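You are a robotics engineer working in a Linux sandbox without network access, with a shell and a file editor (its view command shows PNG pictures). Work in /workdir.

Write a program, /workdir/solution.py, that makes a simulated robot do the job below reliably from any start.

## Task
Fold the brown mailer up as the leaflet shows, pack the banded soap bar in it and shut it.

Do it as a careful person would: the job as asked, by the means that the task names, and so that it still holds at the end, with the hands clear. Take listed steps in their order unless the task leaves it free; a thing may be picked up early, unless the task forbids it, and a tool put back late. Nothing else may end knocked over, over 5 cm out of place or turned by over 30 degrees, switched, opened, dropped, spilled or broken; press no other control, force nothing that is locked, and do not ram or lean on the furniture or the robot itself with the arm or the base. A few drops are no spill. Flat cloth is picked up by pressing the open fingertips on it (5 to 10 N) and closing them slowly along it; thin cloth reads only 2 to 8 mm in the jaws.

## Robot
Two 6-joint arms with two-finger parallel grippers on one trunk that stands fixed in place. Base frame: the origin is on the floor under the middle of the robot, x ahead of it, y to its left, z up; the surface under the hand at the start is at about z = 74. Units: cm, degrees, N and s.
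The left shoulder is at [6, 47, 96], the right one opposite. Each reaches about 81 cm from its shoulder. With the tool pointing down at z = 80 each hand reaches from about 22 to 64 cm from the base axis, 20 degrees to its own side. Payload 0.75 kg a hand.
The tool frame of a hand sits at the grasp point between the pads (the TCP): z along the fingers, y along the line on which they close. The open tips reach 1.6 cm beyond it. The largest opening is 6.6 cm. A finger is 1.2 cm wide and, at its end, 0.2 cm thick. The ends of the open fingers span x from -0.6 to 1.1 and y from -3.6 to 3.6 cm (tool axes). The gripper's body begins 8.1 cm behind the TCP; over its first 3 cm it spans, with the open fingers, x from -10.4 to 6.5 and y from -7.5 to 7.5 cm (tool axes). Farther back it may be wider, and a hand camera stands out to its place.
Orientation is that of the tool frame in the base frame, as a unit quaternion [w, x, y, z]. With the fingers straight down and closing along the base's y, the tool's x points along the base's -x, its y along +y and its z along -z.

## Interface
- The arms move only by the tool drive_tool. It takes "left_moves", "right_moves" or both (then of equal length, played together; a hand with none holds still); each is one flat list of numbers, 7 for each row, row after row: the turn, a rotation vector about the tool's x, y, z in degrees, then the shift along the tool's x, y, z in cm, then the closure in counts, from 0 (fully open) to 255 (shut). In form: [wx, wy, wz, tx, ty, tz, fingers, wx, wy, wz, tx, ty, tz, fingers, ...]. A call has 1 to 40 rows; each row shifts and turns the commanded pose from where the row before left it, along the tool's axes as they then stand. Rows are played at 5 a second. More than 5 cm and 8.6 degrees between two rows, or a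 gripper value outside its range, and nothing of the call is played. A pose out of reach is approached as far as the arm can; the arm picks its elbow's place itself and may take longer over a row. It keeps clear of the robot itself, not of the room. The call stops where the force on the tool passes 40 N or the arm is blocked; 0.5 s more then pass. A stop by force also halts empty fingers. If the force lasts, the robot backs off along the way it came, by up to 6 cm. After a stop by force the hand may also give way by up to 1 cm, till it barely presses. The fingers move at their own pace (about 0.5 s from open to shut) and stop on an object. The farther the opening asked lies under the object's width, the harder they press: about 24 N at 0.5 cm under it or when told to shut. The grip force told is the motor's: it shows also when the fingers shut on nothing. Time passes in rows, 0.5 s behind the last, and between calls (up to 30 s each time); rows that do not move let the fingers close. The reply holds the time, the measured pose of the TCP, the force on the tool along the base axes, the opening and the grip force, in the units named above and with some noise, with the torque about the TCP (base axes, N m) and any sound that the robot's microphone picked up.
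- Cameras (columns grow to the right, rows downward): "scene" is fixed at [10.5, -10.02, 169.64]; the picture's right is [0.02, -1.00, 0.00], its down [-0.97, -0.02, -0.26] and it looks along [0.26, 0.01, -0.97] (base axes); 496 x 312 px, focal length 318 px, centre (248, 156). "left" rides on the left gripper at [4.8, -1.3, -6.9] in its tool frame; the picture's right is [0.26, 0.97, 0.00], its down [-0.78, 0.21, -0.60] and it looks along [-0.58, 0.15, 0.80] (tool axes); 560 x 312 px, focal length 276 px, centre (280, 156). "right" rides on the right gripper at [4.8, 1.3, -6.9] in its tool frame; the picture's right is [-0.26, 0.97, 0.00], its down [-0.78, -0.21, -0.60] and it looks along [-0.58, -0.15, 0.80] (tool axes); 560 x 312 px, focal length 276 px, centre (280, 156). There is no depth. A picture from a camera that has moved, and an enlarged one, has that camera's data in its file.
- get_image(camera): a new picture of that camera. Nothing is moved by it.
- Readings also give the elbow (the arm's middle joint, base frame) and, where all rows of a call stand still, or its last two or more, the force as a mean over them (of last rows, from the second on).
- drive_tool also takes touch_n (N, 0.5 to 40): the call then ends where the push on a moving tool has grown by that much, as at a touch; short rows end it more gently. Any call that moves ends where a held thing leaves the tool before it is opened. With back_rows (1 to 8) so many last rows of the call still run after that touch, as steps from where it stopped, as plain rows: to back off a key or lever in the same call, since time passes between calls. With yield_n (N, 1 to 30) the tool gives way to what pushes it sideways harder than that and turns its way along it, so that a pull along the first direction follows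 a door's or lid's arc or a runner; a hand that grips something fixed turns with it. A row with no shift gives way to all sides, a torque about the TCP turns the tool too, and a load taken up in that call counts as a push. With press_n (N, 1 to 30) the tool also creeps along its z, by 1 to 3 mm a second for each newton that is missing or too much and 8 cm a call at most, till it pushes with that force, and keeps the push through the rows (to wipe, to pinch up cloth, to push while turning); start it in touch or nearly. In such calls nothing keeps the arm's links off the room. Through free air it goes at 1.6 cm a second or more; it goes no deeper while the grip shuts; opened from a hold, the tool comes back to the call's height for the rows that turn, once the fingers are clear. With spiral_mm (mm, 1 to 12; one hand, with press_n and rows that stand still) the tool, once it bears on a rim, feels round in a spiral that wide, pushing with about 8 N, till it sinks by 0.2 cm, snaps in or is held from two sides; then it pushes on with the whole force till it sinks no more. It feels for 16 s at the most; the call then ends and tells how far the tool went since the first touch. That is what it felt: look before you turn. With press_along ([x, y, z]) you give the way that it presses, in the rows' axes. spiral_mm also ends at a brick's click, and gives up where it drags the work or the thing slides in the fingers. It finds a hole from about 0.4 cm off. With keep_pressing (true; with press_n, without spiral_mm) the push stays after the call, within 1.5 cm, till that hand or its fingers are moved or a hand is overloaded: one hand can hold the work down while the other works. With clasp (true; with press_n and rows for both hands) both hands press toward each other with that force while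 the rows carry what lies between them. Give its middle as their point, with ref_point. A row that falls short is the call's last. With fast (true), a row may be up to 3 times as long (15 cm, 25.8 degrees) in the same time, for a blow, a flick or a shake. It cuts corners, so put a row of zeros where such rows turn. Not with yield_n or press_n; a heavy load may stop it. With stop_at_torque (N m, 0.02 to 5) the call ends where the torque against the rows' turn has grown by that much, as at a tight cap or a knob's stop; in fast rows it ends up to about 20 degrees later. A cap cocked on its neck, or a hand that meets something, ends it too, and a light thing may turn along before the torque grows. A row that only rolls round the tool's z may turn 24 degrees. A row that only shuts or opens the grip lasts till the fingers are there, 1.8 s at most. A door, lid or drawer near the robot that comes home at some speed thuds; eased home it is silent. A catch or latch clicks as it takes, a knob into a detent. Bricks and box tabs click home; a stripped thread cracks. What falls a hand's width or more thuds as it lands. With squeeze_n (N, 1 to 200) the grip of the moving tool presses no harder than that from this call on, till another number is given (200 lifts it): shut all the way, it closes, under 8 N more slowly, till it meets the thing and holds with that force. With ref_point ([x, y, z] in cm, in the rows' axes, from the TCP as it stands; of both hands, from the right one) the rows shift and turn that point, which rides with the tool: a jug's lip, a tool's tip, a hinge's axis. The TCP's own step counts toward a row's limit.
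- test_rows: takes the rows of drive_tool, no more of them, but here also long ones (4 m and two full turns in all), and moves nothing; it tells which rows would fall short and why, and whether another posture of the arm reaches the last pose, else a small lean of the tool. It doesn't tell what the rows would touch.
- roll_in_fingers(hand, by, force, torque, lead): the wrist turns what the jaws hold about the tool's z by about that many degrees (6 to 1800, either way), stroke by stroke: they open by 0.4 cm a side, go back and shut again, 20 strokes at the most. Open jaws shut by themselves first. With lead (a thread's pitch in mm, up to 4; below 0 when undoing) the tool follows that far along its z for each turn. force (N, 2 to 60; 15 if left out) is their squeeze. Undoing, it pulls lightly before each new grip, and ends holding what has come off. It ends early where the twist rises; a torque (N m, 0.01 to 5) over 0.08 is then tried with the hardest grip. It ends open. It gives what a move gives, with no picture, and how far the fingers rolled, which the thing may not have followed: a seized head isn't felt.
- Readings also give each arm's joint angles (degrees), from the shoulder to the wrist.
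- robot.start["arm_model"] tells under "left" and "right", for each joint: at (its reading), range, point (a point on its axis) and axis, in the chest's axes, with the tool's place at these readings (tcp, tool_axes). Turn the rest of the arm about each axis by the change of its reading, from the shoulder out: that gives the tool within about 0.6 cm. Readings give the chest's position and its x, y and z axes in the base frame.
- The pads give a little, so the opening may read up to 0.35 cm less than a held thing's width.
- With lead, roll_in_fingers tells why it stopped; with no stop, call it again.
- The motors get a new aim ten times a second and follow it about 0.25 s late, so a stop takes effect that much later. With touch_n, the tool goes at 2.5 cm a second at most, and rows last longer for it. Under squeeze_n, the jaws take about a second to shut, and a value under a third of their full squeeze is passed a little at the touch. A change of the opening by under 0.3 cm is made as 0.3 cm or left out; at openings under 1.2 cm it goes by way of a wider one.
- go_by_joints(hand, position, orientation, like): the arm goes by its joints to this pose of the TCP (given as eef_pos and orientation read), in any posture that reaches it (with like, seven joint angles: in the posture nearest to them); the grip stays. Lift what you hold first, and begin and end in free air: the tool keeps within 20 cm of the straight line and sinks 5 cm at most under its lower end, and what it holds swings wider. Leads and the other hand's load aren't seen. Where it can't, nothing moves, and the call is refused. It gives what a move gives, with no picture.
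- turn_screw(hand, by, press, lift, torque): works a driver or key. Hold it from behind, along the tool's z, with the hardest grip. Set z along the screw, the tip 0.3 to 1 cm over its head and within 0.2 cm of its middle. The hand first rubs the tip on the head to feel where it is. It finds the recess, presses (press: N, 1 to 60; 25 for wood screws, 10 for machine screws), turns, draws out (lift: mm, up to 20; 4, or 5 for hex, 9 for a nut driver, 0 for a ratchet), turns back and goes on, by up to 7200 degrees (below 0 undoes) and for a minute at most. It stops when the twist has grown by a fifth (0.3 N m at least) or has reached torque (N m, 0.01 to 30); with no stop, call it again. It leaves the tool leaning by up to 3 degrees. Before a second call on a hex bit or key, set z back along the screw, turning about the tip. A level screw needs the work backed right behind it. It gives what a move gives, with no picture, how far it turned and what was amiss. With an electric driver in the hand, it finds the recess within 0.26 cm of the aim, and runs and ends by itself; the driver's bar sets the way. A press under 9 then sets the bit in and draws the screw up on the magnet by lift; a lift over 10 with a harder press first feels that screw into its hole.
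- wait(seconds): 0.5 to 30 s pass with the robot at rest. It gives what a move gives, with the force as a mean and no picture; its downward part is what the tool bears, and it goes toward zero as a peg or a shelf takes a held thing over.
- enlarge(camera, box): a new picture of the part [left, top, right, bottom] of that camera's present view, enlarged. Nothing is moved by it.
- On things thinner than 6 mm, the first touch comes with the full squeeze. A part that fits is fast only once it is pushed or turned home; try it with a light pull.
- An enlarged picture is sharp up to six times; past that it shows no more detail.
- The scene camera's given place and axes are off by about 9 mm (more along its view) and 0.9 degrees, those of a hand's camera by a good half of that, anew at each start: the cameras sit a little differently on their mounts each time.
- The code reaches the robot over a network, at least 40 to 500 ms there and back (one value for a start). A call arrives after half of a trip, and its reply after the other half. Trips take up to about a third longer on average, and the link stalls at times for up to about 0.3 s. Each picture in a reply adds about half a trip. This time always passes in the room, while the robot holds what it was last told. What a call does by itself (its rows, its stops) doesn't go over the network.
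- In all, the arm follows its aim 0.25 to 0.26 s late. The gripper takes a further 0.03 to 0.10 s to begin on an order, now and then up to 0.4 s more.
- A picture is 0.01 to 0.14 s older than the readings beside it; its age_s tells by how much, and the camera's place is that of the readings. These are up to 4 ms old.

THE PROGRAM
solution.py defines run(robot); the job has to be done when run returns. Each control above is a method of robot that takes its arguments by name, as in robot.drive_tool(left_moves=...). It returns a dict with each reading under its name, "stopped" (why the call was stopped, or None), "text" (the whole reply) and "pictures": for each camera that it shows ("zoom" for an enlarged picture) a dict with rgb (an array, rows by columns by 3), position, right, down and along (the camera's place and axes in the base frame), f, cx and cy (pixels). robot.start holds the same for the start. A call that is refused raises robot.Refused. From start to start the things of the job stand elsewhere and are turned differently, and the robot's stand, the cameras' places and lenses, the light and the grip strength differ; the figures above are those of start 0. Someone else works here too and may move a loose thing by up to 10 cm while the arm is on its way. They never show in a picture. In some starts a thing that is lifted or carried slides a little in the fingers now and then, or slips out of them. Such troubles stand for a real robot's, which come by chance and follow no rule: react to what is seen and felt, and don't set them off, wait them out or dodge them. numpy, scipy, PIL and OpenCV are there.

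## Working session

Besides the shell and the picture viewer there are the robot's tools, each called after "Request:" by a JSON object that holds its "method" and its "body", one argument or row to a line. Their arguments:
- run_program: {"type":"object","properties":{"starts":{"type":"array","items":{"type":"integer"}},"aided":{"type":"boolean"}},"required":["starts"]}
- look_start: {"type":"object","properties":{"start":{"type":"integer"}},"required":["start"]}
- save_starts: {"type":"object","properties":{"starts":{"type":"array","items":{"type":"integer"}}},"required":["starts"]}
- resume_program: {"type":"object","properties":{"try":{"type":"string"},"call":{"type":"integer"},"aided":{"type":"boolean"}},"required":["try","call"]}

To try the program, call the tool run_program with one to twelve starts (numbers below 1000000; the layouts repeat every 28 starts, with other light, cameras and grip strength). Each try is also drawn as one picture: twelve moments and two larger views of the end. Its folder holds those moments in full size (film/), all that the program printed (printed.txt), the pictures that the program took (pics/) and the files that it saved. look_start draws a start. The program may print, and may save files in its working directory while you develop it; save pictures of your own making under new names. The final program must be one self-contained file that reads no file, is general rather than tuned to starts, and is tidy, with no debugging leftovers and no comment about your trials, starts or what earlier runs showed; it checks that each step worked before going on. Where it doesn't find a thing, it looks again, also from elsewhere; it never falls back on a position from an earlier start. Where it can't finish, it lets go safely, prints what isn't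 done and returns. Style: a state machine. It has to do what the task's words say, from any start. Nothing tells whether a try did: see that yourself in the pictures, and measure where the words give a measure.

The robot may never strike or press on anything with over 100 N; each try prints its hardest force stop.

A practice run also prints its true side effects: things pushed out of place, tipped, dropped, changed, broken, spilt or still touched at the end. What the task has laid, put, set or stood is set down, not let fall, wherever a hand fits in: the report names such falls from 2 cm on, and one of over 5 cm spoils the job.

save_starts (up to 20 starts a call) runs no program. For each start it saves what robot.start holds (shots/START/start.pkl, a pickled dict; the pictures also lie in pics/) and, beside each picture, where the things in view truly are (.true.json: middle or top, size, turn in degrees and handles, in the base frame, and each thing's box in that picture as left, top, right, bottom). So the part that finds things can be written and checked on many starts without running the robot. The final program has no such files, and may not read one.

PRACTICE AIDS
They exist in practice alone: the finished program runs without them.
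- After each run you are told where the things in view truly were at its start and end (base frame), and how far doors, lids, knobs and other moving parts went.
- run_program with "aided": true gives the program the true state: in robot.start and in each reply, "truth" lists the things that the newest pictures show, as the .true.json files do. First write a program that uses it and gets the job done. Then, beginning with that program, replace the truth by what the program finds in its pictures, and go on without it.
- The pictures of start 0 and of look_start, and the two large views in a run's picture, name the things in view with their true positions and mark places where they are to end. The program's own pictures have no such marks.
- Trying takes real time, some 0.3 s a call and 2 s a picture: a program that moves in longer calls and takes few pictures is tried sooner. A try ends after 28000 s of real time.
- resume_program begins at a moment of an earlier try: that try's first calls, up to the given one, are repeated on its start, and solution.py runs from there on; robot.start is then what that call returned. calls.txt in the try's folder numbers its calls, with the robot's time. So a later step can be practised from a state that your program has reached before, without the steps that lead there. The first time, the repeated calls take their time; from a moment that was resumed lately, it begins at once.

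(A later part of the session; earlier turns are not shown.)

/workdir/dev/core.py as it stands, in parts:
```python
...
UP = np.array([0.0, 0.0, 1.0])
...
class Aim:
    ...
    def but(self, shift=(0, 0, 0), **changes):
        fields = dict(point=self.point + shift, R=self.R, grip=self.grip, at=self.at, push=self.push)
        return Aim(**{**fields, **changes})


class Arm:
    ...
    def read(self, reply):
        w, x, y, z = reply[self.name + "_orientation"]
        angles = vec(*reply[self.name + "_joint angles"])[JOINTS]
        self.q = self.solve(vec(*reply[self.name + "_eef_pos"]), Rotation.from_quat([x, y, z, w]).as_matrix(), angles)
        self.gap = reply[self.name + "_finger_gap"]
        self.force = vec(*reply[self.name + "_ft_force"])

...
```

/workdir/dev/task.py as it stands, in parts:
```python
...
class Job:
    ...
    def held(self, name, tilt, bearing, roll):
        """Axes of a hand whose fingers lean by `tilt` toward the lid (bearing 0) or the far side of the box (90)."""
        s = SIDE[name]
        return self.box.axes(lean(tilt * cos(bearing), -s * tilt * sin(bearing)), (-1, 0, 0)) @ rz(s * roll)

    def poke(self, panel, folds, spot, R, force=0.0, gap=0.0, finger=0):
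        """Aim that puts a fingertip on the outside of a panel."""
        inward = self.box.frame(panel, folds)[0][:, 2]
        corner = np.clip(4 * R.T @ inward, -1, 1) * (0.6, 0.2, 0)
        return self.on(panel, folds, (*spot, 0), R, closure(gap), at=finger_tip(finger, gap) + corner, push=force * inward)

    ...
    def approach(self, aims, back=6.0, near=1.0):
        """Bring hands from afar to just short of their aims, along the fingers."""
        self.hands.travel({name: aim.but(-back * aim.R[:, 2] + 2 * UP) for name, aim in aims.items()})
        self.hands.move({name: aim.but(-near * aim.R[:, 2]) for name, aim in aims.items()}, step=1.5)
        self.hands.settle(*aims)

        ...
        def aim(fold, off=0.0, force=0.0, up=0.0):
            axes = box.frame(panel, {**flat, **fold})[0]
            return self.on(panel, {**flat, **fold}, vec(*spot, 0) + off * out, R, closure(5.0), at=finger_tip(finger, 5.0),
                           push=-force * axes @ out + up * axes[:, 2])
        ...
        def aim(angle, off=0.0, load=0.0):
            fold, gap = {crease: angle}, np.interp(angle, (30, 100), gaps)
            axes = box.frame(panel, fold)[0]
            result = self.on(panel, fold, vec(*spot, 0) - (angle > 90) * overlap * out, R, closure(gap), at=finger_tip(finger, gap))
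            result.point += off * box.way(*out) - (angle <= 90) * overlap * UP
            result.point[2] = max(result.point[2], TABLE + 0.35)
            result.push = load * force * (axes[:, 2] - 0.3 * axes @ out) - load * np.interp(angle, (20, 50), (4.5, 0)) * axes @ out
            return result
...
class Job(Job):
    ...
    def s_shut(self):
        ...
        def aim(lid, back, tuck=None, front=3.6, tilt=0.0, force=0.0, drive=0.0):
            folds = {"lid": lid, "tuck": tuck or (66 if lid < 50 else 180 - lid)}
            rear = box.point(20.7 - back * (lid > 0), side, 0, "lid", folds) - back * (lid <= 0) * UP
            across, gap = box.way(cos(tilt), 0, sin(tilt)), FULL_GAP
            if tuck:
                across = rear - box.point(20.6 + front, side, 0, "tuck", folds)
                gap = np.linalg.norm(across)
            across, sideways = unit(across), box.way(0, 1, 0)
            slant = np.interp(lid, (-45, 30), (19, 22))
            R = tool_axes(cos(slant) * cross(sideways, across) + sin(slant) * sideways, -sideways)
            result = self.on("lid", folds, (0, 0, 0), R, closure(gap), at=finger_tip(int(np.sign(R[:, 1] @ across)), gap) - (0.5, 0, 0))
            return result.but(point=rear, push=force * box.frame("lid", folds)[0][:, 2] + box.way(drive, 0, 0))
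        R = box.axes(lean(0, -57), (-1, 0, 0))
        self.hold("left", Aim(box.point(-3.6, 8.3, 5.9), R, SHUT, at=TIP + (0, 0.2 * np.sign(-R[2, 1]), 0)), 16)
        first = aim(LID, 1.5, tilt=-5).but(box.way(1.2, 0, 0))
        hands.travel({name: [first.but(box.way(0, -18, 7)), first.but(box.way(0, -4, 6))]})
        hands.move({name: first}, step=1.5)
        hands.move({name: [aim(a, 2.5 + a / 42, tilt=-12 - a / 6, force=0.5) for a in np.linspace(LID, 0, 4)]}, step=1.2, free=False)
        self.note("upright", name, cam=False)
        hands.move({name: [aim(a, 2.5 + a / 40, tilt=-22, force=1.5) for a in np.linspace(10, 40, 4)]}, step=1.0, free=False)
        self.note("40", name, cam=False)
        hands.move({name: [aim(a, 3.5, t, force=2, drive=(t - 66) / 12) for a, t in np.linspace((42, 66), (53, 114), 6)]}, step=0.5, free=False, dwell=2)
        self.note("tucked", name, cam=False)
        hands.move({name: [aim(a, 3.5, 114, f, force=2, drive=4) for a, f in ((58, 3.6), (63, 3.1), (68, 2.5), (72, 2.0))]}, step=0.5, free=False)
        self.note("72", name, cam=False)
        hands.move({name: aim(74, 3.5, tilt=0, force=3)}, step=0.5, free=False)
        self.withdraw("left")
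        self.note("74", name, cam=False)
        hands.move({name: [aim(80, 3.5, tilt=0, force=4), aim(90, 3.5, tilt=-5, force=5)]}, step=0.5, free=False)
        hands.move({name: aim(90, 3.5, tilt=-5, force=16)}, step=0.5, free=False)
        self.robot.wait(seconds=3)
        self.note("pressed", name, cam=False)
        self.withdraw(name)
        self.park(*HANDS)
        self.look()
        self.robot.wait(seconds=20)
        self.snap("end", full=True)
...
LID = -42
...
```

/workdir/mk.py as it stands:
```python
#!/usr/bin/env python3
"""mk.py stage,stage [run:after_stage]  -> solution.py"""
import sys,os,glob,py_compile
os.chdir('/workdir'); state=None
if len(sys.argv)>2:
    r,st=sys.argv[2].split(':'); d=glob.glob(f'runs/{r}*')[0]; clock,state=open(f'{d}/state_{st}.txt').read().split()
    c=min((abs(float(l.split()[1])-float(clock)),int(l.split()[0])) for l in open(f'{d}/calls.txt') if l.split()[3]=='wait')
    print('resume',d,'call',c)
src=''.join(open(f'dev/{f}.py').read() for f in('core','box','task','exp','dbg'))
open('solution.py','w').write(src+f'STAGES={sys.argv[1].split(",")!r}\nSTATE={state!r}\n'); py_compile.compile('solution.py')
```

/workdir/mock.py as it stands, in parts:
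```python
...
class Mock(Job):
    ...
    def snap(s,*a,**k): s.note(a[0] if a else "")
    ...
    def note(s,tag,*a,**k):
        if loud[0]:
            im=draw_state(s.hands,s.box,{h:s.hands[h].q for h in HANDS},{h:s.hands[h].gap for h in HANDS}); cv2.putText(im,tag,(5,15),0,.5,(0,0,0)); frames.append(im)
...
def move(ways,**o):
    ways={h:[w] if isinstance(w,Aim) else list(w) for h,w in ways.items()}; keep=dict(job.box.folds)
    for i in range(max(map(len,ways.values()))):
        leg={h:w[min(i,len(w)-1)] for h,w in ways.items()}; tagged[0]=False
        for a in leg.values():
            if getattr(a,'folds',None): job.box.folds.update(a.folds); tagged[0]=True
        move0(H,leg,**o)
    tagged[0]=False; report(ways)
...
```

View /tmp/s.png

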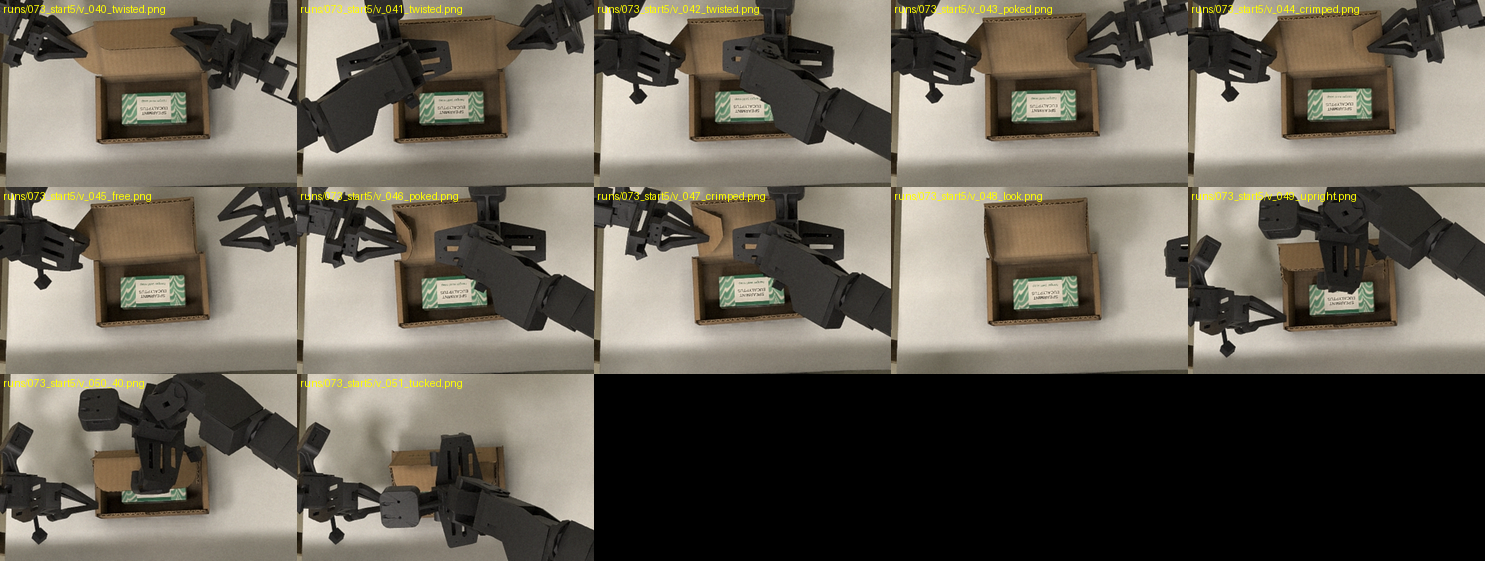

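```bash
cd /workdir; python3 - <<'E'
s=open('/workdir/dev/task.py').read()
a=s.index('        first = aim(LID, 1.5'); b=s.index('        self.note("72"')
s=s[:a]+'''
        def behind(lid, force=0.0):
            return self.poke("lid", {"lid": lid}, (18.8, -1.0), self.held(name, *(np.interp(lid, (-40, 50), ends) for ends in ((55, 40), (125, 100))), 0), force)
        self.approach({name: behind(LID - 14)}, near=0.0)
        hands.move({name: [behind(a, 1.2) for a in np.linspace(LID, 58, 9)]}, step=1.2, free=False)
        self.robot.wait(seconds=2)
        self.note("58", name, cam=False)
        hands.move({name: [behind(a) for a in (45, 30, 15)]}, step=1.5, free=False)
        box.folds["lid"] = 30
        hands.move({name: behind(15).but(6 * UP)})
        self.snap("set", take=False)
        self.approach({name: aim(30, 2.8, 66, 3.2)}, back=3.0)
        hands.move({name: [aim(30, 2.8, 66, 3.2), aim(42, 2.8, 72, 3.2, force=2)]}, step=0.5, free=False)
        self.note("42", name, cam=False)
        hands.move({name: [aim(a, 2.8, t, 3.2, force=2, drive=(t - 66) / 14) for a, t in np.linspace((44, 80), (54, 113), 5)]}, step=0.5, free=False, dwell=2)
        self.note("tucked", name, cam=False)
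        hands.move({name: [aim(a, 2.8, 113, f, force=2, drive=3) for a, f in ((58, 3.2), (63, 3.0), (68, 2.5), (72, 2.0))]}, step=0.5, free=False)
'''+s[b:]
s=s.replace("aim(74, 3.5,","aim(74, 2.8,").replace("aim(80, 3.5,","aim(80, 2.8,").replace("aim(90, 3.5,","aim(90, 2.8,").replace("slant = np.interp(lid, (-45, 30), (19, 22))","slant = 20")
open('/workdir/dev/task.py','w').write(s)
E
./mock.py drag,front,back,press,earsl,earsr,sidel,sider,open,soap,flaps,crimps,shut shut; ./mk.py shut 073:crimps; grep -n "HALF" dev/vis0.py | head -3
```

```text
shut
  hold:62<s_shut:558 l  l.finger+1/left top=0.0 l.finger+1/left inner=0.1 l.finger-1/left top=0.2
  approach:50<s_shut:562 r  r.cam/tuck=1.0
  s_shut:573 r  r.cam/tuck=0.5
  s_shut:575 r  r.cam/tuck=0.6
  s_shut:577 r  r.cam/tuck=0.4
  withdraw:58<s_shut:578 l  l.finger+1/left top=0.2
  s_shut:580 r  r.rail/lid=0.0 r.rail/tuck=0.0 r.cam/tuck=0.1 r.motor/tuck=0.3
  s_shut:581 r  r.rail/lid=0.0 r.rail/tuck=0.0 r.cam/tuck=0.1 r.motor/tuck=0.3
  withdraw:58<s_shut:584 r  r.rail/lid=0.0 r.rail/tuck=0.0 r.cam/tuck=0.1 r.motor/tuck=0.6
rows 2097
resume runs/073_start5 call (0.0, 387)
5:HALF=[(-10.6,1.0),(-10.6,8.55),(-10.45,8.6),(-10.3,10.7),(-8.85,13.3),(-5.85,13.3),(-5.5,12.95),(-5.25,12.95),(-5.25,14.4),(-4.92,14.45),(-4.6,20.38),(-0.95,20.38),(-0.9,20.68),(0.9,20.68),(0.95,20.38),(4.6,20.38),(4.92,14.45),(5.25,14.4),(5.25,12.95),(5.5,12.95),(5.85,13.3),(8.85,13.3),(10.3,10.7),(10.45,8.6),(10.9,8.2),(11.4,9.3),(12.3,10.35),(13.6,11.4),(15.25,12.38),(18.35,12.38),(20.0,7.85),(20.6,7.8),(20.65,7.3),(23.6,7.3),(24.5,7.05),(25.2,6.4),(25.45,5.5),(25.45,0)]
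6:def outline_samples(half=HALF,ds=0.5):
```

```bash
cd /workdir && ls && wc -l dev/*.py && ./mk.py shut 073:crimps
```

```text
__pycache__
dev
geo1.py
last.sh
mk.py
mk.sh
mock.py
pics
rect.py
runs
sheet.py
shots
solution.py
start0
   16 dev/an1.py
   26 dev/an2.py
   42 dev/an3.py
   29 dev/an4.py
   22 dev/an5.py
   63 dev/box.py
   51 dev/coll.py
  351 dev/core.py
   70 dev/dbg.py
   10 dev/e1.py
   28 dev/e10.py
   16 dev/e11.py
   19 dev/e2.py
   12 dev/e3.py
   32 dev/e4.py
   28 dev/e5.py
   21 dev/e6.py
   28 dev/e7.py
   29 dev/e8.py
   20 dev/e9.py
   44 dev/earscan.py
   21 dev/exp.py
   33 dev/kin.py
  112 dev/lib0.py
   24 dev/scan.py
  594 dev/task.py
   71 dev/vis0.py
 1812 total
resume runs/073_start5 call (0.0, 387)
```

```bash
cd /workdir && cat dev/task.py
```

```text
# ---------------------------------------------------------------- the job

OTHER = {"left": "right", "right": "left"}
PLACE = vec(35.5, 1.0, 10.0)
SPRING = 18.0


def lean(forward, sideways):
    """Direction of fingers that point down, tipped this far ahead and to the left (degrees)."""
    size = np.hypot(forward, sideways)
    return vec(forward * sin(size) / max(size, 1e-9), sideways * sin(size) / max(size, 1e-9), -cos(size))


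# How the hand is held while it turns an ear: (ear's angle, lean, bearing, roll)
EAR_HANDS = {
    "left back ear": ((-20, 42, 105, -120), (20, 42, 92, -135), (90, 46, 90, -180), (138, 50, 88, -192)),
    "right back ear": ((-20, 46, 80, 60), (90, 46, 75, 60), (140, 48, 70, 62)),
    "left front ear": ((-20, 14, 100, -180), (138, 18, 100, -180)),
    "right front ear": ((-20, 14, 50, -80), (90, 15, 75, -90), (140, 20, 95, -90)),
}


class Job:
    def __init__(self, robot):
        self.robot, self.hands = robot, Hands(robot)
        self.box = None

    def on(self, panel, folds, spot, R, grip=None, **more):
        return Aim(self.box.point(*spot, panel, folds), R, grip, **more)

    def held(self, name, tilt, bearing, roll):
        """Axes of a hand whose fingers lean by `tilt` toward the lid (bearing 0) or the far side of the box (90)."""
        s = SIDE[name]
        return self.box.axes(lean(tilt * cos(bearing), -s * tilt * sin(bearing)), (-1, 0, 0)) @ rz(s * roll)

    def poke(self, panel, folds, spot, R, force=0.0, gap=0.0, finger=0):
        """Aim that puts a fingertip on the outside of a panel."""
        inward = self.box.frame(panel, folds)[0][:, 2]
        corner = np.clip(4 * R.T @ inward, -1, 1) * (0.6, 0.2, 0)
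        return self.on(panel, folds, (*spot, 0), R, closure(gap), at=finger_tip(finger, gap) + corner, push=force * inward)

    def park(self, *names):
        self.hands.travel({name: Aim((32, 2 + 28 * SIDE[name], 92), DOWN, OPEN) for name in names})

    def approach(self, aims, back=6.0, near=1.0):
        """Bring hands from afar to just short of their aims, along the fingers."""
        self.hands.travel({name: aim.but(-back * aim.R[:, 2] + 2 * UP) for name, aim in aims.items()})
        self.hands.move({name: aim.but(-near * aim.R[:, 2]) for name, aim in aims.items()}, step=1.5)
        self.hands.settle(*aims)

    def withdraw(self, *names, back=6.0, up=2.0):
        ways = {}
        for name in names:
            aim = self.hands[name].aim.but(push=(0, 0, 0))
            ways[name] = [aim.but(-0.6 * aim.R[:, 2]), aim.but(-back * aim.R[:, 2] + up * UP)]
        self.hands.move(ways, step=1.5)

    def hold(self, name, aim, force=16.0):
        self.approach({name: aim})
        self.hands.move({name: [aim, aim.but(push=(0, 0, -force))]}, step=0.5, free=False)

    def drag(self):
        def aims(box, push=(0, 0, 0)):
            return {name: Aim(box.point(7.5, 10.5 * s, CARD), box.axes(lean(0, -12 * s), (-1, 0, 0)), SHUT, push=push)
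                    for name, s in SIDE.items()}
        begin = vec(*self.box.centre[:2], self.box.yaw)
        self.approach(aims(self.box))
        self.hands.move(aims(self.box), step=0.5, free=False)
        way = [aims(Mailer(*pose), (0, 0, -9)) for pose in np.linspace(begin, PLACE, 6)]
        self.hands.move({name: [both[name] for both in way] for name in HANDS}, step=0.6, free=False, dwell=2)
        lead = dict.fromkeys(HANDS, np.zeros(3))
        for _ in range(4):
            short = {name: (aim.point - self.hands[name].where()) * (1, 1, 0) for name, aim in way[-1].items()}
            if max(map(np.linalg.norm, short.values())) < 0.3:
                break
            lead = {name: lead[name] + short[name] for name in HANDS}
            self.hands.move({name: aim.but(lead[name]) for name, aim in way[-1].items()}, step=0.6, free=False, dwell=2)
        self.hands.move(way[-1], free=False)
        self.box = Mailer(*PLACE)
        self.withdraw(*HANDS)

    def pad(self, out, along=0.0, tilt=4.0, camera=1):
        """Axes of an open hand whose outer pad faces an edge that looks `out`, and which finger that is.

        The hand leans along the edge by `along`, and by `tilt` so that the inner finger rides higher."""
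        out = self.box.way(*out, 0)
        edge = cross(out, UP) * camera
        R = turn(tilt * cross(UP, out)) @ tool_axes(-UP * cos(along) - edge * sin(along), edge)
        return R, int(np.sign(R[:, 1] @ out))

    def together(self, name, way, step=1.0):
        """Move a hand that works on the mailer, while the hand that holds it down pushes back."""
        holder = self.hands[OTHER[name]].aim
        braced = [holder.but(push=holder.push * UP - 0.85 * aim.push * (1, 1, 0)) for aim in way]
        self.hands.move({name: way, OTHER[name]: braced}, step=step, free=False)

    def pry(self, name, panel, spot, out, folds, push=8.0, keep=8.0, lift=3.0, camera=1):
        """Seat a pad on the table against the edge at `spot`, which faces `out`, and lift it through the folds."""
        box, hands = self.box, self.hands
        R, finger = self.pad(unit(out), camera=camera)
        out = vec(*unit(out), 0)

        def aim(fold, off=0.0, force=0.0, up=0.0):
            axes = box.frame(panel, {**flat, **fold})[0]
            return self.on(panel, {**flat, **fold}, vec(*spot, 0) + off * out, R, closure(5.0), at=finger_tip(finger, 5.0),
                           push=-force * axes @ out + up * axes[:, 2])
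        flat = dict.fromkeys(folds[0], 0.0)
        if np.linalg.norm(hands[name].where() - aim({}).point) > 6:
            self.approach({name: aim({}, 0.5)})
        else:
            hands.move({name: aim({}, 0.5).but(0.8 * UP)}, step=1.0)
            hands.settle(name)
        self.together(name, [aim({}, 0.5), aim({}, 0.5, 0, -7), aim({}, 0, 0, -7), aim({}, 0, push / 2, -7),
                             aim({}, 0, push, -7), aim({}, 0, push, -16)], step=0.4)
        self.together(name, [aim({}, 0, push)] + [aim(fold, 0, keep if i else push, lift) for i, fold in enumerate(folds)], step=0.6)
        self.note("pried", name, cam=False)
        self.together(name, [aim(folds[-1], 0, keep / 2), aim(folds[-1]), aim(folds[-1], 1.5)])

    def sweep(self, name, panel, crease, spot, out, begin, end, along, force, overlap=1.5, gaps=(FULL_GAP, FULL_GAP), dwell=0):
        """Push a raised panel on about `crease`, with a pad behind its edge at `spot`, and let it spring back."""
        box, hands = self.box, self.hands
        R, finger = self.pad(out, along, camera=SIDE[name] * -out[0])
        out = vec(*out, 0)

        def aim(angle, off=0.0, load=0.0):
            fold, gap = {crease: angle}, np.interp(angle, (30, 100), gaps)
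            axes = box.frame(panel, fold)[0]
            result = self.on(panel, fold, vec(*spot, 0) - (angle > 90) * overlap * out, R, closure(gap), at=finger_tip(finger, gap))
            result.point += off * box.way(*out) - (angle <= 90) * overlap * UP
            result.point[2] = max(result.point[2], TABLE + 0.35)
            result.push = load * force * (axes[:, 2] - 0.3 * axes @ out) - load * np.interp(angle, (20, 50), (4.5, 0)) * axes @ out
            return result
        rest = 0.6 * (min(end, 140) - 13)
        clear = aim(begin, 1.5)
        if np.linalg.norm(hands[name].where() - clear.point) > 8:
            hands.travel({name: clear.but((overlap + 3) * UP)})
        hands.move({name: [clear.but((overlap + 1) * UP), clear]}, step=1.5)
        self.together(name, [aim(begin), aim(begin + 1, 0, 1)] + [aim(a, 0, 1) for a in np.linspace(begin + 8, end, 9)], step=1.5)
        if dwell:
            self.robot.wait(seconds=dwell)
        self.note("swept", name, cam=False)
        self.together(name, [aim(a) for a in np.linspace(end - 5, rest, 5)] + [aim(rest, 1.5), aim(rest, 1.5).but((overlap + 2) * UP)], step=2.5)

    def s_drag(self):
        self.drag()
        self.park(*HANDS)
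        self.look()

    def s_front(self):
        box, hands = self.box, self.hands
        R = box.axes(lean(-20, -28), (-0.5, -0.87, 0))
        self.hold("left", Aim(box.point(-0.3, -2.0, CARD), R, SHUT), 20)
        for top in (20, 50):
            self.pry("right", "front", (-10.6, -2.3), (-1, 0), [{"front": a} for a in np.linspace(2, top, 6)], camera=-1)
            self.note("free", cam=False)
        self.withdraw("left", back=2.0, up=1.0)
        self.hold("left", Aim(box.point(3.4, -1.0, CARD), R, SHUT), 20)
        self.sweep("right", "front", "front", (-10.6, -4.5), (-1, 0), 22, 143, 15, 5.0, overlap=1.1, gaps=(5.0, 2.5), dwell=3)
        self.withdraw(*HANDS)
        self.park(*HANDS)
        self.look()

    def pinch_front(self, name, y, slant=0.0, camera=1, high=0.0):
        """Take the standing front wall by its faces at `y`, the hand slanting out to its own side."""
        axes = self.box.frame("front", {"front": 89})[0]
        R = tool_axes(axes @ vec(cos(slant), -SIDE[name] * sin(slant), 0), axes @ vec(0, camera * SIDE[name], 0))
        pinch = self.on("front", {"front": 89}, (-7.6 - high, y, CARD / 2), R, SHUT)
        self.approach({name: pinch.but(grip=closure(4.5 - high))}, near=0.0)
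        self.hands.move({name: pinch}, free=False, dwell=2)
        self.box.folds["front"] = 89
        return pinch

    def let_go(self, name, gap=3.0, back=5.0):
        aim = self.hands[name].aim.but(push=(0, 0, 0))
        self.hands.move({name: [aim, aim.but(grip=closure(gap))]}, free=False, dwell=2)
        self.withdraw(name, back=back)

    def tip_up(self, name, pinch, pivots, angle):
        """Tip the blank about two of its corners; gives the way back."""
        first, second = (self.box.point(*corner, 0) for corner in pivots)
        swings = [turn(unit(second - first) * a) for a in np.linspace(0, angle, 4)]
        way = [pinch.but(point=first + S @ (pinch.point - first), R=S @ pinch.R) for S in swings]
        self.hands.move({name: way}, step=0.6, free=False)
        return way[::-1]

    def s_back(self):
        box, hands = self.box, self.hands
        box.folds["front"] = 80

        def fork(angle, load=0.0):
            bend = min(angle / 3, 10) * load
            folds = {"back": min(angle, 140), "lid": bend + max(angle - 140, 0)}
            R = rz(np.interp(angle, (27, 100), (10, -20))) @ box.axes(lean(0, -54), (-1, 0, 0)) @ rz(18)
            edge = np.interp(angle, (50, 90), (1, 0))
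            return self.on("tuck", folds, (22.7, 5 + 2.3 * edge, 0), R, OPEN, at=finger_tip(1) + vec(0.7 * (1 - edge), 0, -2.5 * edge),
                           push=load * 1.6 * box.frame("lid", folds)[0][:, 2])
        under = fork(6.5)
        hands.travel({"left": under.but(box.way(0, 4.5, 5))})
        hands.move({"left": under.but(box.way(0, 4.5, 0))})
        hands.settle("left")
        lower = self.tip_up("right", self.pinch_front("right", 6.0), ((4.6, -20.4), (24.5, -7.0)), 10)
        hands.move({"left": under}, step=1.5)
        hands.move({"right": lower}, step=0.8, free=False)
        self.let_go("right")
        self.hold("right", Aim(box.point(-1.0, 1.0, CARD), box.axes(lean(5, 12), (0, -1, 0)), SHUT), 20)
        self.together("left", [fork(a, 1) for a in np.linspace(8, 62, 6)], step=1.5)
        self.together("left", [fork(a) for a in np.linspace(55, 26, 4)], step=2.5)
        self.withdraw("right", back=7)
        self.note("half", "left", cam=False)
        self.hold("right", Aim(box.point(-2, -13.9, CARD), box.axes(lean(0, 35), (-1, 0, 0)), SHUT), 20)
        self.together("left", [fork(a, 1) for a in np.linspace(32, 80, 5)], step=1.5)
        self.note("80", "left", cam=False)
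        self.together("left", [fork(a, 1) for a in np.linspace(90, 143, 6)], step=1.5)
        self.robot.wait(seconds=3)
        self.note("143", "left", cam=False)
        self.together("left", [fork(a) for a in np.linspace(135, 70, 6)], step=2.5)
        box.folds["back"] = 80
        self.withdraw(*HANDS)
        self.park(*HANDS)
        self.look()

    def s_press(self):
        box, hands = self.box, self.hands
        box.folds.update(front=80, back=78, lid=2)
        self.hold("right", Aim(box.point(-2, -13.9, CARD), box.axes(lean(0, 35), (-1, 0, 0)), SHUT), 20)
        R = self.held("left", 16, 110, 0)

        def aim(angle, x, force=0.0, bend=2.0):
            return self.poke("back" if x < 10.65 else "lid", {"back": angle, "lid": bend}, (x, 1.5), R, force)
        behind = aim(62, 21.5)
        hands.travel({"left": [behind.but(box.way(0, 14, 5)), behind.but(4 * UP)]})
        hands.move({"left": behind})
        way = [aim(a, 21.5, 1.5, 6) for a in np.linspace(80, 136, 6)] + [aim(138, 17, 2, 6), aim(139, 13, 3, 4), aim(140, 9.5, 5)]
        self.together("left", way, step=1.5)
        self.note("slid", "left", cam=False)
        press = aim(153, 9.5, 14)
        self.together("left", [press.but(push=press.push * (0.6, 0.6, 1.1))], step=0.5)
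        self.robot.wait(seconds=10)
        self.note("pressed", "left", cam=False)
        way = [aim(140, 9.5), aim(136, 13), aim(132, 17), aim(128, 21.5)] + [aim(a, 21.5) for a in np.linspace(115, 75, 4)]
        self.together("left", way, step=2.5)
        hands.move({"left": way[-1].but(box.way(1, 0, 6))})
        self.withdraw("right")
        self.park(*HANDS)
        self.look()

    def stand(self, name):
        """Push the lid from behind till the back wall is upright."""
        box, hands, s = self.box, self.hands, SIDE[name]
        R = self.held(name, 45, 100, 0)

        def aim(angle, force=0.0):
            return self.poke("lid", {"back": angle, "lid": 2}, (19.5, 5 * s), R, force)
        behind = aim(60)
        hands.travel({name: behind.but(box.way(0, 11 * s, 2))})
        hands.move({name: behind})
        self.together(name, [aim(78, 1), aim(95, 1)], step=1.2)
        self.note("stood", name, cam=False)
        self.together(name, [aim(75)], step=1.2)
        hands.move({name: aim(72).but(box.way(0, 11 * s, 2))})

    def ear(self, name, end):
        panel = f"{name} {end} ear"
        table = np.array(EAR_HANDS[panel], float)
        spot = (7.4 if end == "back" else -7.4, 12.1 * SIDE[name])

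        def aim(angle, force=0.0):
            R = self.held(name, *(np.interp(angle, table[:, 0], table[:, i]) for i in (1, 2, 3)))
            return self.poke(panel, {panel: angle}, spot, R, force)
        begin = -22 * (end == "back")
        self.approach({name: aim(begin - 19)}, near=0.0)
        self.together(name, [aim(a, 1.8) for a in np.linspace(begin, 142, 12)], step=0.8)
        self.robot.wait(seconds=self.dwell)
        self.note(panel, name, cam=False)
        self.together(name, [aim(a) for a in np.linspace(128, 60, 5)], step=1.5)
        self.box.folds[panel] = 80
        self.withdraw(name)

    def ears(self, name):
        other = OTHER[name]
        x, y, *way = HOLDS[other]
        self.hold(other, Aim(self.box.point(x, y, CARD), self.held(other, *way), SHUT), 20)
        self.dwell = 3
        self.ear(name, "back")
        self.hands.travel({name: Aim(self.box.point(-3, 20 * SIDE[name], 14), self.held(name, *EAR_HANDS[f"{name} front ear"][0][1:]))})
< truncated lines 288-304 >
...lf.hands, OTHER[name], SIDE[name]
        outer, top, inner = (f"{name} {part}" for part in ("outer", "top", "inner"))

        def fork(angle, load=0.0):
            bend = min(angle / 4, 12) * load
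            folds = {outer: angle, top: bend, inner: bend}
            R = self.held(name, np.interp(angle, (20, 90), (55, 42)), 95, 0)
            finger, edge = int(np.sign(R[:, 1] @ box.way(0, s, 0))), np.interp(angle, (25, 50), (1, 0))
            return self.on(inner, folds, (-1, s * (18.4 + 2 * edge), 0), R, OPEN, at=finger_tip(finger) - 2.5 * edge * UP,
                           push=load * 1.8 * box.frame(inner, folds)[0][:, 2])
        under = fork(25)
        hands.travel({name: under.but(box.way(0, 3.5 * s, 6))})
        hands.move({name: under.but(box.way(0, 3.5 * s, 0))})
        hands.settle(name)
        pivot = 8.97 if box.folds[f"{other} outer"] > 45 else 20.4
        lower = self.tip_up(other, pinch, ((-4.6 * s, -pivot * s), (4.6 * s, -pivot * s)), np.degrees(5.6 / (20.4 + pivot)))
        hands.move({name: under}, step=1.5)
        self.note("forked", name, cam=False)
        hands.move({other: lower + [pinch.but(push=(0, 0, -20))]}, step=0.8, free=False)
        self.together(name, [fork(a, 1) for a in np.linspace(25, 93, 7)], step=1.2)
        self.robot.wait(seconds=2)
        self.note("raised", name, cam=False)
        self.together(name, [fork(a) for a in np.linspace(85, 42, 4)], step=2.5)
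        self.withdraw(name, back=4, up=0)
        box.folds[outer] = 50

    def roll_side(self, name):
        """Push the inner wall over the ears, squeeze the wall flat and draw its tab down into the slot."""
        box, hands, s = self.box, self.hands, SIDE[name]
        outer, top, inner = (f"{name} {part}" for part in ("outer", "top", "inner"))

        def axes(tilt):
            return box.axes(lean(8, -s * tilt), (1, 0, 0))

        def aim(angle, rolled, tilt, force=0.0):
            R = axes(tilt)
            finger = -int(np.sign(R[:, 1] @ box.way(0, s, 0)))
            return self.poke(inner, {outer: angle, top: rolled / 2, inner: rolled / 2}, (-1.1, 19.2 * s), R, force, FULL_GAP, finger)
        behind = aim(48, 0, 20).but(box.way(0, 4.0 * s, 0))
        hands.travel({name: behind.but(box.way(0, 2 * s, 6))})
        hands.move({name: behind})
        self.together(name, [aim(50, 0, 20, 1), aim(70, 10, 20, 1.5), aim(88, 20, 18, 2), aim(96, 35, 14, 3)], step=1.0)
        self.together(name, [aim(95, 55, 10, 3), aim(92, 80, 6, 3), aim(91, 100, 3, 3), aim(90, 120, 0, 3), aim(90, 140, 0, 3)], step=0.8)
        squeeze = Aim(box.point(-1.1, 8.5 * s, 2.6), axes(0), SHUT)
        hands.move({name: squeeze.but(-0.4 * UP, grip=closure(2.0))}, step=0.4, free=False)
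        hands.heard.clear()
        hands.move({name: squeeze}, free=False, dwell=5)
        self.note("squeezed", name, cam=False)
        hands.move({name: squeeze}, free=False, dwell=3, squeeze_n=11)
        for depth in (0.8, 1.4):
            if "click" not in hands.heard:
                hands.move({name: squeeze.but(-depth * UP, push=(0, 0, -12 * depth))}, step=0.3, free=False, dwell=2)
        hands.move({name: Aim(hands[name].where(TIP), squeeze.R, SHUT)}, free=False, squeeze_n=200)
        self.note("latched", name, cam=False)
        box.folds.update({outer: 90, top: 82, inner: 98})

    def slide(self, name, place):
        """Slide the mailer over the table with the hand that holds it."""
        aim, box = self.hands[name].aim, self.box
        way = []
        for x, y, yaw in np.linspace(vec(*box.centre[:2], box.yaw), place, 5):
            R = rz(yaw - box.yaw)
            way.append(aim.but(point=vec(x, y, TABLE) + R @ (aim.point - box.centre), R=R @ aim.R, push=(0, 0, 0)))
        self.hands.move({name: way}, step=0.8, free=False)
        box.centre, box.yaw = vec(*place[:2], TABLE), place[2]

    def s_sidel(self):
        box, hands = self.box, self.hands
        box.folds.update({"front": 76, "back": 78, "lid": 4})
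        pinch = self.pinch_front("right", -3.0, 26, -1)
        hands.move({"right": pinch.but(push=(0, 0, -14))}, free=False)
        self.stand("left")
        box.folds["back"] = 88
        self.raise_side("left", pinch)
        self.roll_side("left")
        self.let_go("right", back=8)
        self.slide("left", (35.5, 2.5, -12))
        self.let_go("left", back=8)
        self.park(*HANDS)
        self.look()

    def s_sider(self):
        box, hands = self.box, self.hands
        box.folds.update({"front": 88, "back": 88, "lid": 4, "left outer": 90})
        pinch = self.pinch_front("left", 3.0, 26, -1)
        self.raise_side("right", pinch)
        self.roll_side("right")
        self.let_go("left", back=8)
        self.let_go("right", back=8)
        self.park(*HANDS)
        self.look()


HOLDS = {"left": (-0.8, 3.6, 15, 75, -180), "right": (-1.0, -2.5, 20, 52, -90)}


class Job(Job):
    def s_open(self):
        box, hands = self.box, self.hands
        box.folds.update({"front": 89, "back": 89, "left outer": 90, "right outer": 90, "left top": 82, "right top": 82, "left inner": 98, "right inner": 98})
        pinch = self.pinch_front("left", 3.0, 26, -1)
        self.slide("left", (32.5, -2.0, 0))
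        hands.move({"left": hands["left"].aim.but(push=(0, 0, -14))}, free=False)
        self.open_lid("right")
        self.let_go("left", back=8)
        self.park(*HANDS)
        self.look()

    def open_lid(self, name, peak=-80):
        """Push the lid back, so that it stays out of the way."""
        box, hands, s = self.box, self.hands, SIDE[name]

        def aim(angle, force=0.0):
            R = self.held(name, *(np.interp(-angle, (0, 60), ends) for ends in ((55, 45), (5, 5))), 0)
            folds = {"lid": angle, "tuck": 0}
            normal = box.frame("lid", folds)[0][:, 2]
            corner = np.clip(-4 * R.T @ normal, -1, 1) * (0.6, 0.2, 0)
            return self.on("lid", folds, (19.6, 3.5 * s, CARD), R, SHUT, at=TIP + corner, push=-force * normal)
        before = aim(20)
        hands.travel({name: before.but(-8 * before.R[:, 2])})
        hands.move({name: before})
        self.together(name, [aim(a, 1.5) for a in np.linspace(0, peak, 7)], step=1.2)
        self.robot.wait(seconds=3)
        self.note("opened", name, cam=False)
        self.together(name, [aim(a) for a in np.linspace(peak + 10, -15, 4)], step=2.5)
        box.folds["lid"] = LID
        self.withdraw(name)

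    def s_soap(self):
        box, hands = self.box, self.hands
        centre, yaw = self.soap()
        R = rz(yaw + 90) @ DOWN
        self.say("soap", centre, yaw)
        self.fetch(centre, yaw)

    def fetch(self, centre, yaw):
        box, hands = self.box, self.hands
        take = Aim((*centre[:2], TABLE + 1.1), rz(yaw) @ DOWN, OPEN)
        hands.travel({"right": take.but(9 * UP)})
        hands.move({"right": take.but(3 * UP)})
        hands.settle("right")
        hands.move({"right": take}, step=1.0)
        self.note("around", "right")
        hands.move({"right": take.but(grip=SHUT)}, free=False, dwell=6, squeeze_n=14)
        hands.move({"right": take.but(11 * UP, grip=SHUT)}, step=1.5, free=False)
        self.note("lifted", "right")
        put = Aim(box.point(0, 0, CARD + 1.1), rz(box.yaw + SOAP_TURN) @ DOWN, SHUT)
        hands.travel({"right": put.but(box.way(-1, -22, 8.5))})
        hands.move({"right": [put.but(box.way(-1, -5, 7.5)), put.but(6.0 * UP)]}, step=1.5)
        hands.settle("right")
        self.note("over", "right")
        hands.move({"right": put.but(0.5 * UP)}, step=0.8)
        hands.move({"right": put.but(push=(0, 0, -4))}, step=0.3, free=False)
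        self.note("down", "right", cam=False)
        hands.move({"right": put.but(grip=closure(5.7))}, free=False, dwell=3, squeeze_n=200)
        hands.move({"right": [put.but(6.5 * UP, grip=closure(5.7)), put.but(box.way(-1, -22, 9), grip=closure(5.7))]}, step=1.5)
        self.park(*HANDS)
        self.look()


    def lid_axes(self, z, x, folds=None):
        axes = self.box.frame("lid", folds)[0]
        return tool_axes(axes @ z, axes @ x)

    def flap_grip(self, name, panel, angle, grip=SHUT):
        """Aim of a hand that holds the tuck flap or a wing by its faces."""
        s, folds = SIDE[name], {panel: angle}
        spot, slant, camera = ((23.0, 3.8 * s), 60, 1) if panel == "tuck" else ((14.8, 9.7 * s), 90 - WING_SLANT, -1)
        axes = self.box.frame(panel, folds)[0]
        R = tool_axes(axes @ vec(-cos(slant), -s * sin(slant), 0), axes @ vec(camera, 0, 0))
        return self.on(panel, folds, (*spot, CARD / 2), R, grip)

    def take_flap(self, name, panel):
        angle = self.box.folds[panel]
        self.approach({name: self.flap_grip(name, panel, angle, closure(5.0))}, near=0.0)
        self.hands.move({name: self.flap_grip(name, panel, angle)}, free=False, dwell=2)

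    def twist(self, name, panel, peak):
        """Turn a held flap about its crease, ease it back and let go."""
        box, hands = self.box, self.hands
        hands.move({name: [self.flap_grip(name, panel, a) for a in np.linspace(0, peak, 12)]}, step=1.2, free=False)
        self.robot.wait(seconds=3)
        self.note("twisted", name, cam=False)
        rest = 0.6 * (peak - 10)
        hands.move({name: [self.flap_grip(name, panel, a) for a in np.linspace(peak, rest, 5)]}, step=2.0, free=False)
        box.folds[panel] = rest

    def crimp(self, name):
        """Push a half-folded wing over with one finger, squeeze it onto the lid and let it spring back."""
        box, hands, s, panel = self.box, self.hands, SIDE[name], f"{name} wing"
        R = self.lid_axes(vec(-sin(18), -s * cos(18), 0), vec(-1, 0, 0))
        lid, arm, least = box.frame("lid")[0], 3.1, 1.1
        finger = int(np.sign(R[:, 1] @ lid[:, 2]))

        def aim(angle, force=0.0):
            gap = arm * sin(max(angle, 90)) + np.interp(angle, (95, 115), (1.5, 0.5))
            return self.poke(panel, {panel: angle}, (15.2, s * (7.72 + arm)), R, 0, gap, finger).but(push=-force * s * lid[:, 1])
        begin = box.folds[panel]
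        self.approach({name: aim(begin - 25)}, back=2.5, near=0.0)
        hands.move({name: [aim(a, 4) for a in np.linspace(begin, 130, 7)]}, step=0.8, free=False)
        self.note("poked", name, cam=False)

        def jaws(gap, angle):
            return self.on("lid", {panel: angle}, (15.2, s * (7.72 - arm), gap / 2), R, closure(gap))
        hands.move({name: [aim(150, 2), jaws(least, 165)]}, step=0.8, free=False)
        self.robot.wait(seconds=3)
        self.note("crimped", name, cam=False)
        hands.move({name: [jaws(4.5, 115), jaws(FULL_GAP, 95).but(-0.5 * lid[:, 2])]}, step=0.5, free=False)
        box.folds[panel] = 94
        self.withdraw(name, back=7, up=0)

    def s_flaps(self):
        box, hands = self.box, self.hands
        box.folds.update(TRAY, lid=LID)
        self.take_flap("left", "left wing")
        self.take_flap("right", "tuck")
        self.twist("right", "tuck", 120)
        self.let_go("right", back=5)
        hands.travel({"right": Aim(box.point(6, -22, 16), hands["right"].aim.R)})
        self.take_flap("right", "right wing")
        for name in HANDS:
            self.twist(name, f"{name} wing", 100)

    def s_crimps(self):
        box, hands = self.box, self.hands
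        self.let_go("right", back=5)
        self.crimp("right")
        self.snap("free", take=False)
        hands.travel({"right": Aim(box.point(4, -15, 17), hands["right"].aim.R)})
        self.take_flap("right", "right wing")
        self.let_go("left", back=5)
        self.crimp("left")
        self.let_go("right", back=7)
        self.park(*HANDS)
        self.look()

    def s_shut(self):
        box, hands, name = self.box, self.hands, "right"
        box.folds.update({**TRAY, "lid": LID, "tuck": 66, "left wing": 90, "right wing": 90})
        side = 1.5

        def aim(lid, back, tuck=None, front=3.6, tilt=0.0, force=0.0, drive=0.0):
            folds = {"lid": lid, "tuck": tuck or (66 if lid < 50 else 180 - lid)}
            rear = box.point(20.7 - back * (lid > 0), side, 0, "lid", folds) - back * (lid <= 0) * UP
            across, gap = box.way(cos(tilt), 0, sin(tilt)), FULL_GAP
            if tuck:
                across = rear - box.point(20.6 + front, side, 0, "tuck", folds)
                gap = np.linalg.norm(across)
            across, sideways = unit(across), box.way(0, 1, 0)
            slant = 20
            R = tool_axes(cos(slant) * cross(sideways, across) + sin(slant) * sideways, -sideways)
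            result = self.on("lid", folds, (0, 0, 0), R, closure(gap), at=finger_tip(int(np.sign(R[:, 1] @ across)), gap) - (0.5, 0, 0))
            return result.but(point=rear, push=force * box.frame("lid", folds)[0][:, 2] + box.way(drive, 0, 0))
        R = box.axes(lean(0, -57), (-1, 0, 0))
        self.hold("left", Aim(box.point(-3.6, 8.3, 5.9), R, SHUT, at=TIP + (0, 0.2 * np.sign(-R[2, 1]), 0)), 16)

        def behind(lid, force=0.0):
            return self.poke("lid", {"lid": lid}, (18.8, -1.0), self.held(name, *(np.interp(lid, (-40, 50), ends) for ends in ((55, 40), (125, 100))), 0), force)
        self.approach({name: behind(LID - 14)}, near=0.0)
        hands.move({name: [behind(a, 1.2) for a in np.linspace(LID, 58, 9)]}, step=1.2, free=False)
        self.robot.wait(seconds=2)
        self.note("58", name, cam=False)
        hands.move({name: [behind(a) for a in (45, 30, 15)]}, step=1.5, free=False)
        box.folds["lid"] = 30
        hands.move({name: behind(15).but(6 * UP)})
        self.snap("set", take=False)
        self.approach({name: aim(30, 2.8, 66, 3.2)}, back=3.0)
        hands.move({name: [aim(30, 2.8, 66, 3.2), aim(42, 2.8, 72, 3.2, force=2)]}, step=0.5, free=False)
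        self.note("42", name, cam=False)
        hands.move({name: [aim(a, 2.8, t, 3.2, force=2, drive=(t - 66) / 14) for a, t in np.linspace((44, 80), (54, 113), 5)]}, step=0.5, free=False, dwell=2)
        self.note("tucked", name, cam=False)
        hands.move({name: [aim(a, 2.8, 113, f, force=2, drive=3) for a, f in ((58, 3.2), (63, 3.0), (68, 2.5), (72, 2.0))]}, step=0.5, free=False)
        self.note("72", name, cam=False)
        hands.move({name: aim(74, 2.8, tilt=0, force=3)}, step=0.5, free=False)
        self.withdraw("left")
        self.note("74", name, cam=False)
        hands.move({name: [aim(80, 2.8, tilt=0, force=4), aim(90, 2.8, tilt=-5, force=5)]}, step=0.5, free=False)
        hands.move({name: aim(90, 2.8, tilt=-5, force=16)}, step=0.5, free=False)
        self.robot.wait(seconds=3)
        self.note("pressed", name, cam=False)
        self.withdraw(name)
        self.park(*HANDS)
        self.look()
        self.robot.wait(seconds=20)
        self.snap("end", full=True)


WING_SLANT = 27
SOAP_TURN = 90
LID = -42
TRAY = {"front": 89, "back": 89, "left outer": 90, "right outer": 90, "left top": 82, "right top": 82, "left inner": 98, "right inner": 98}
```

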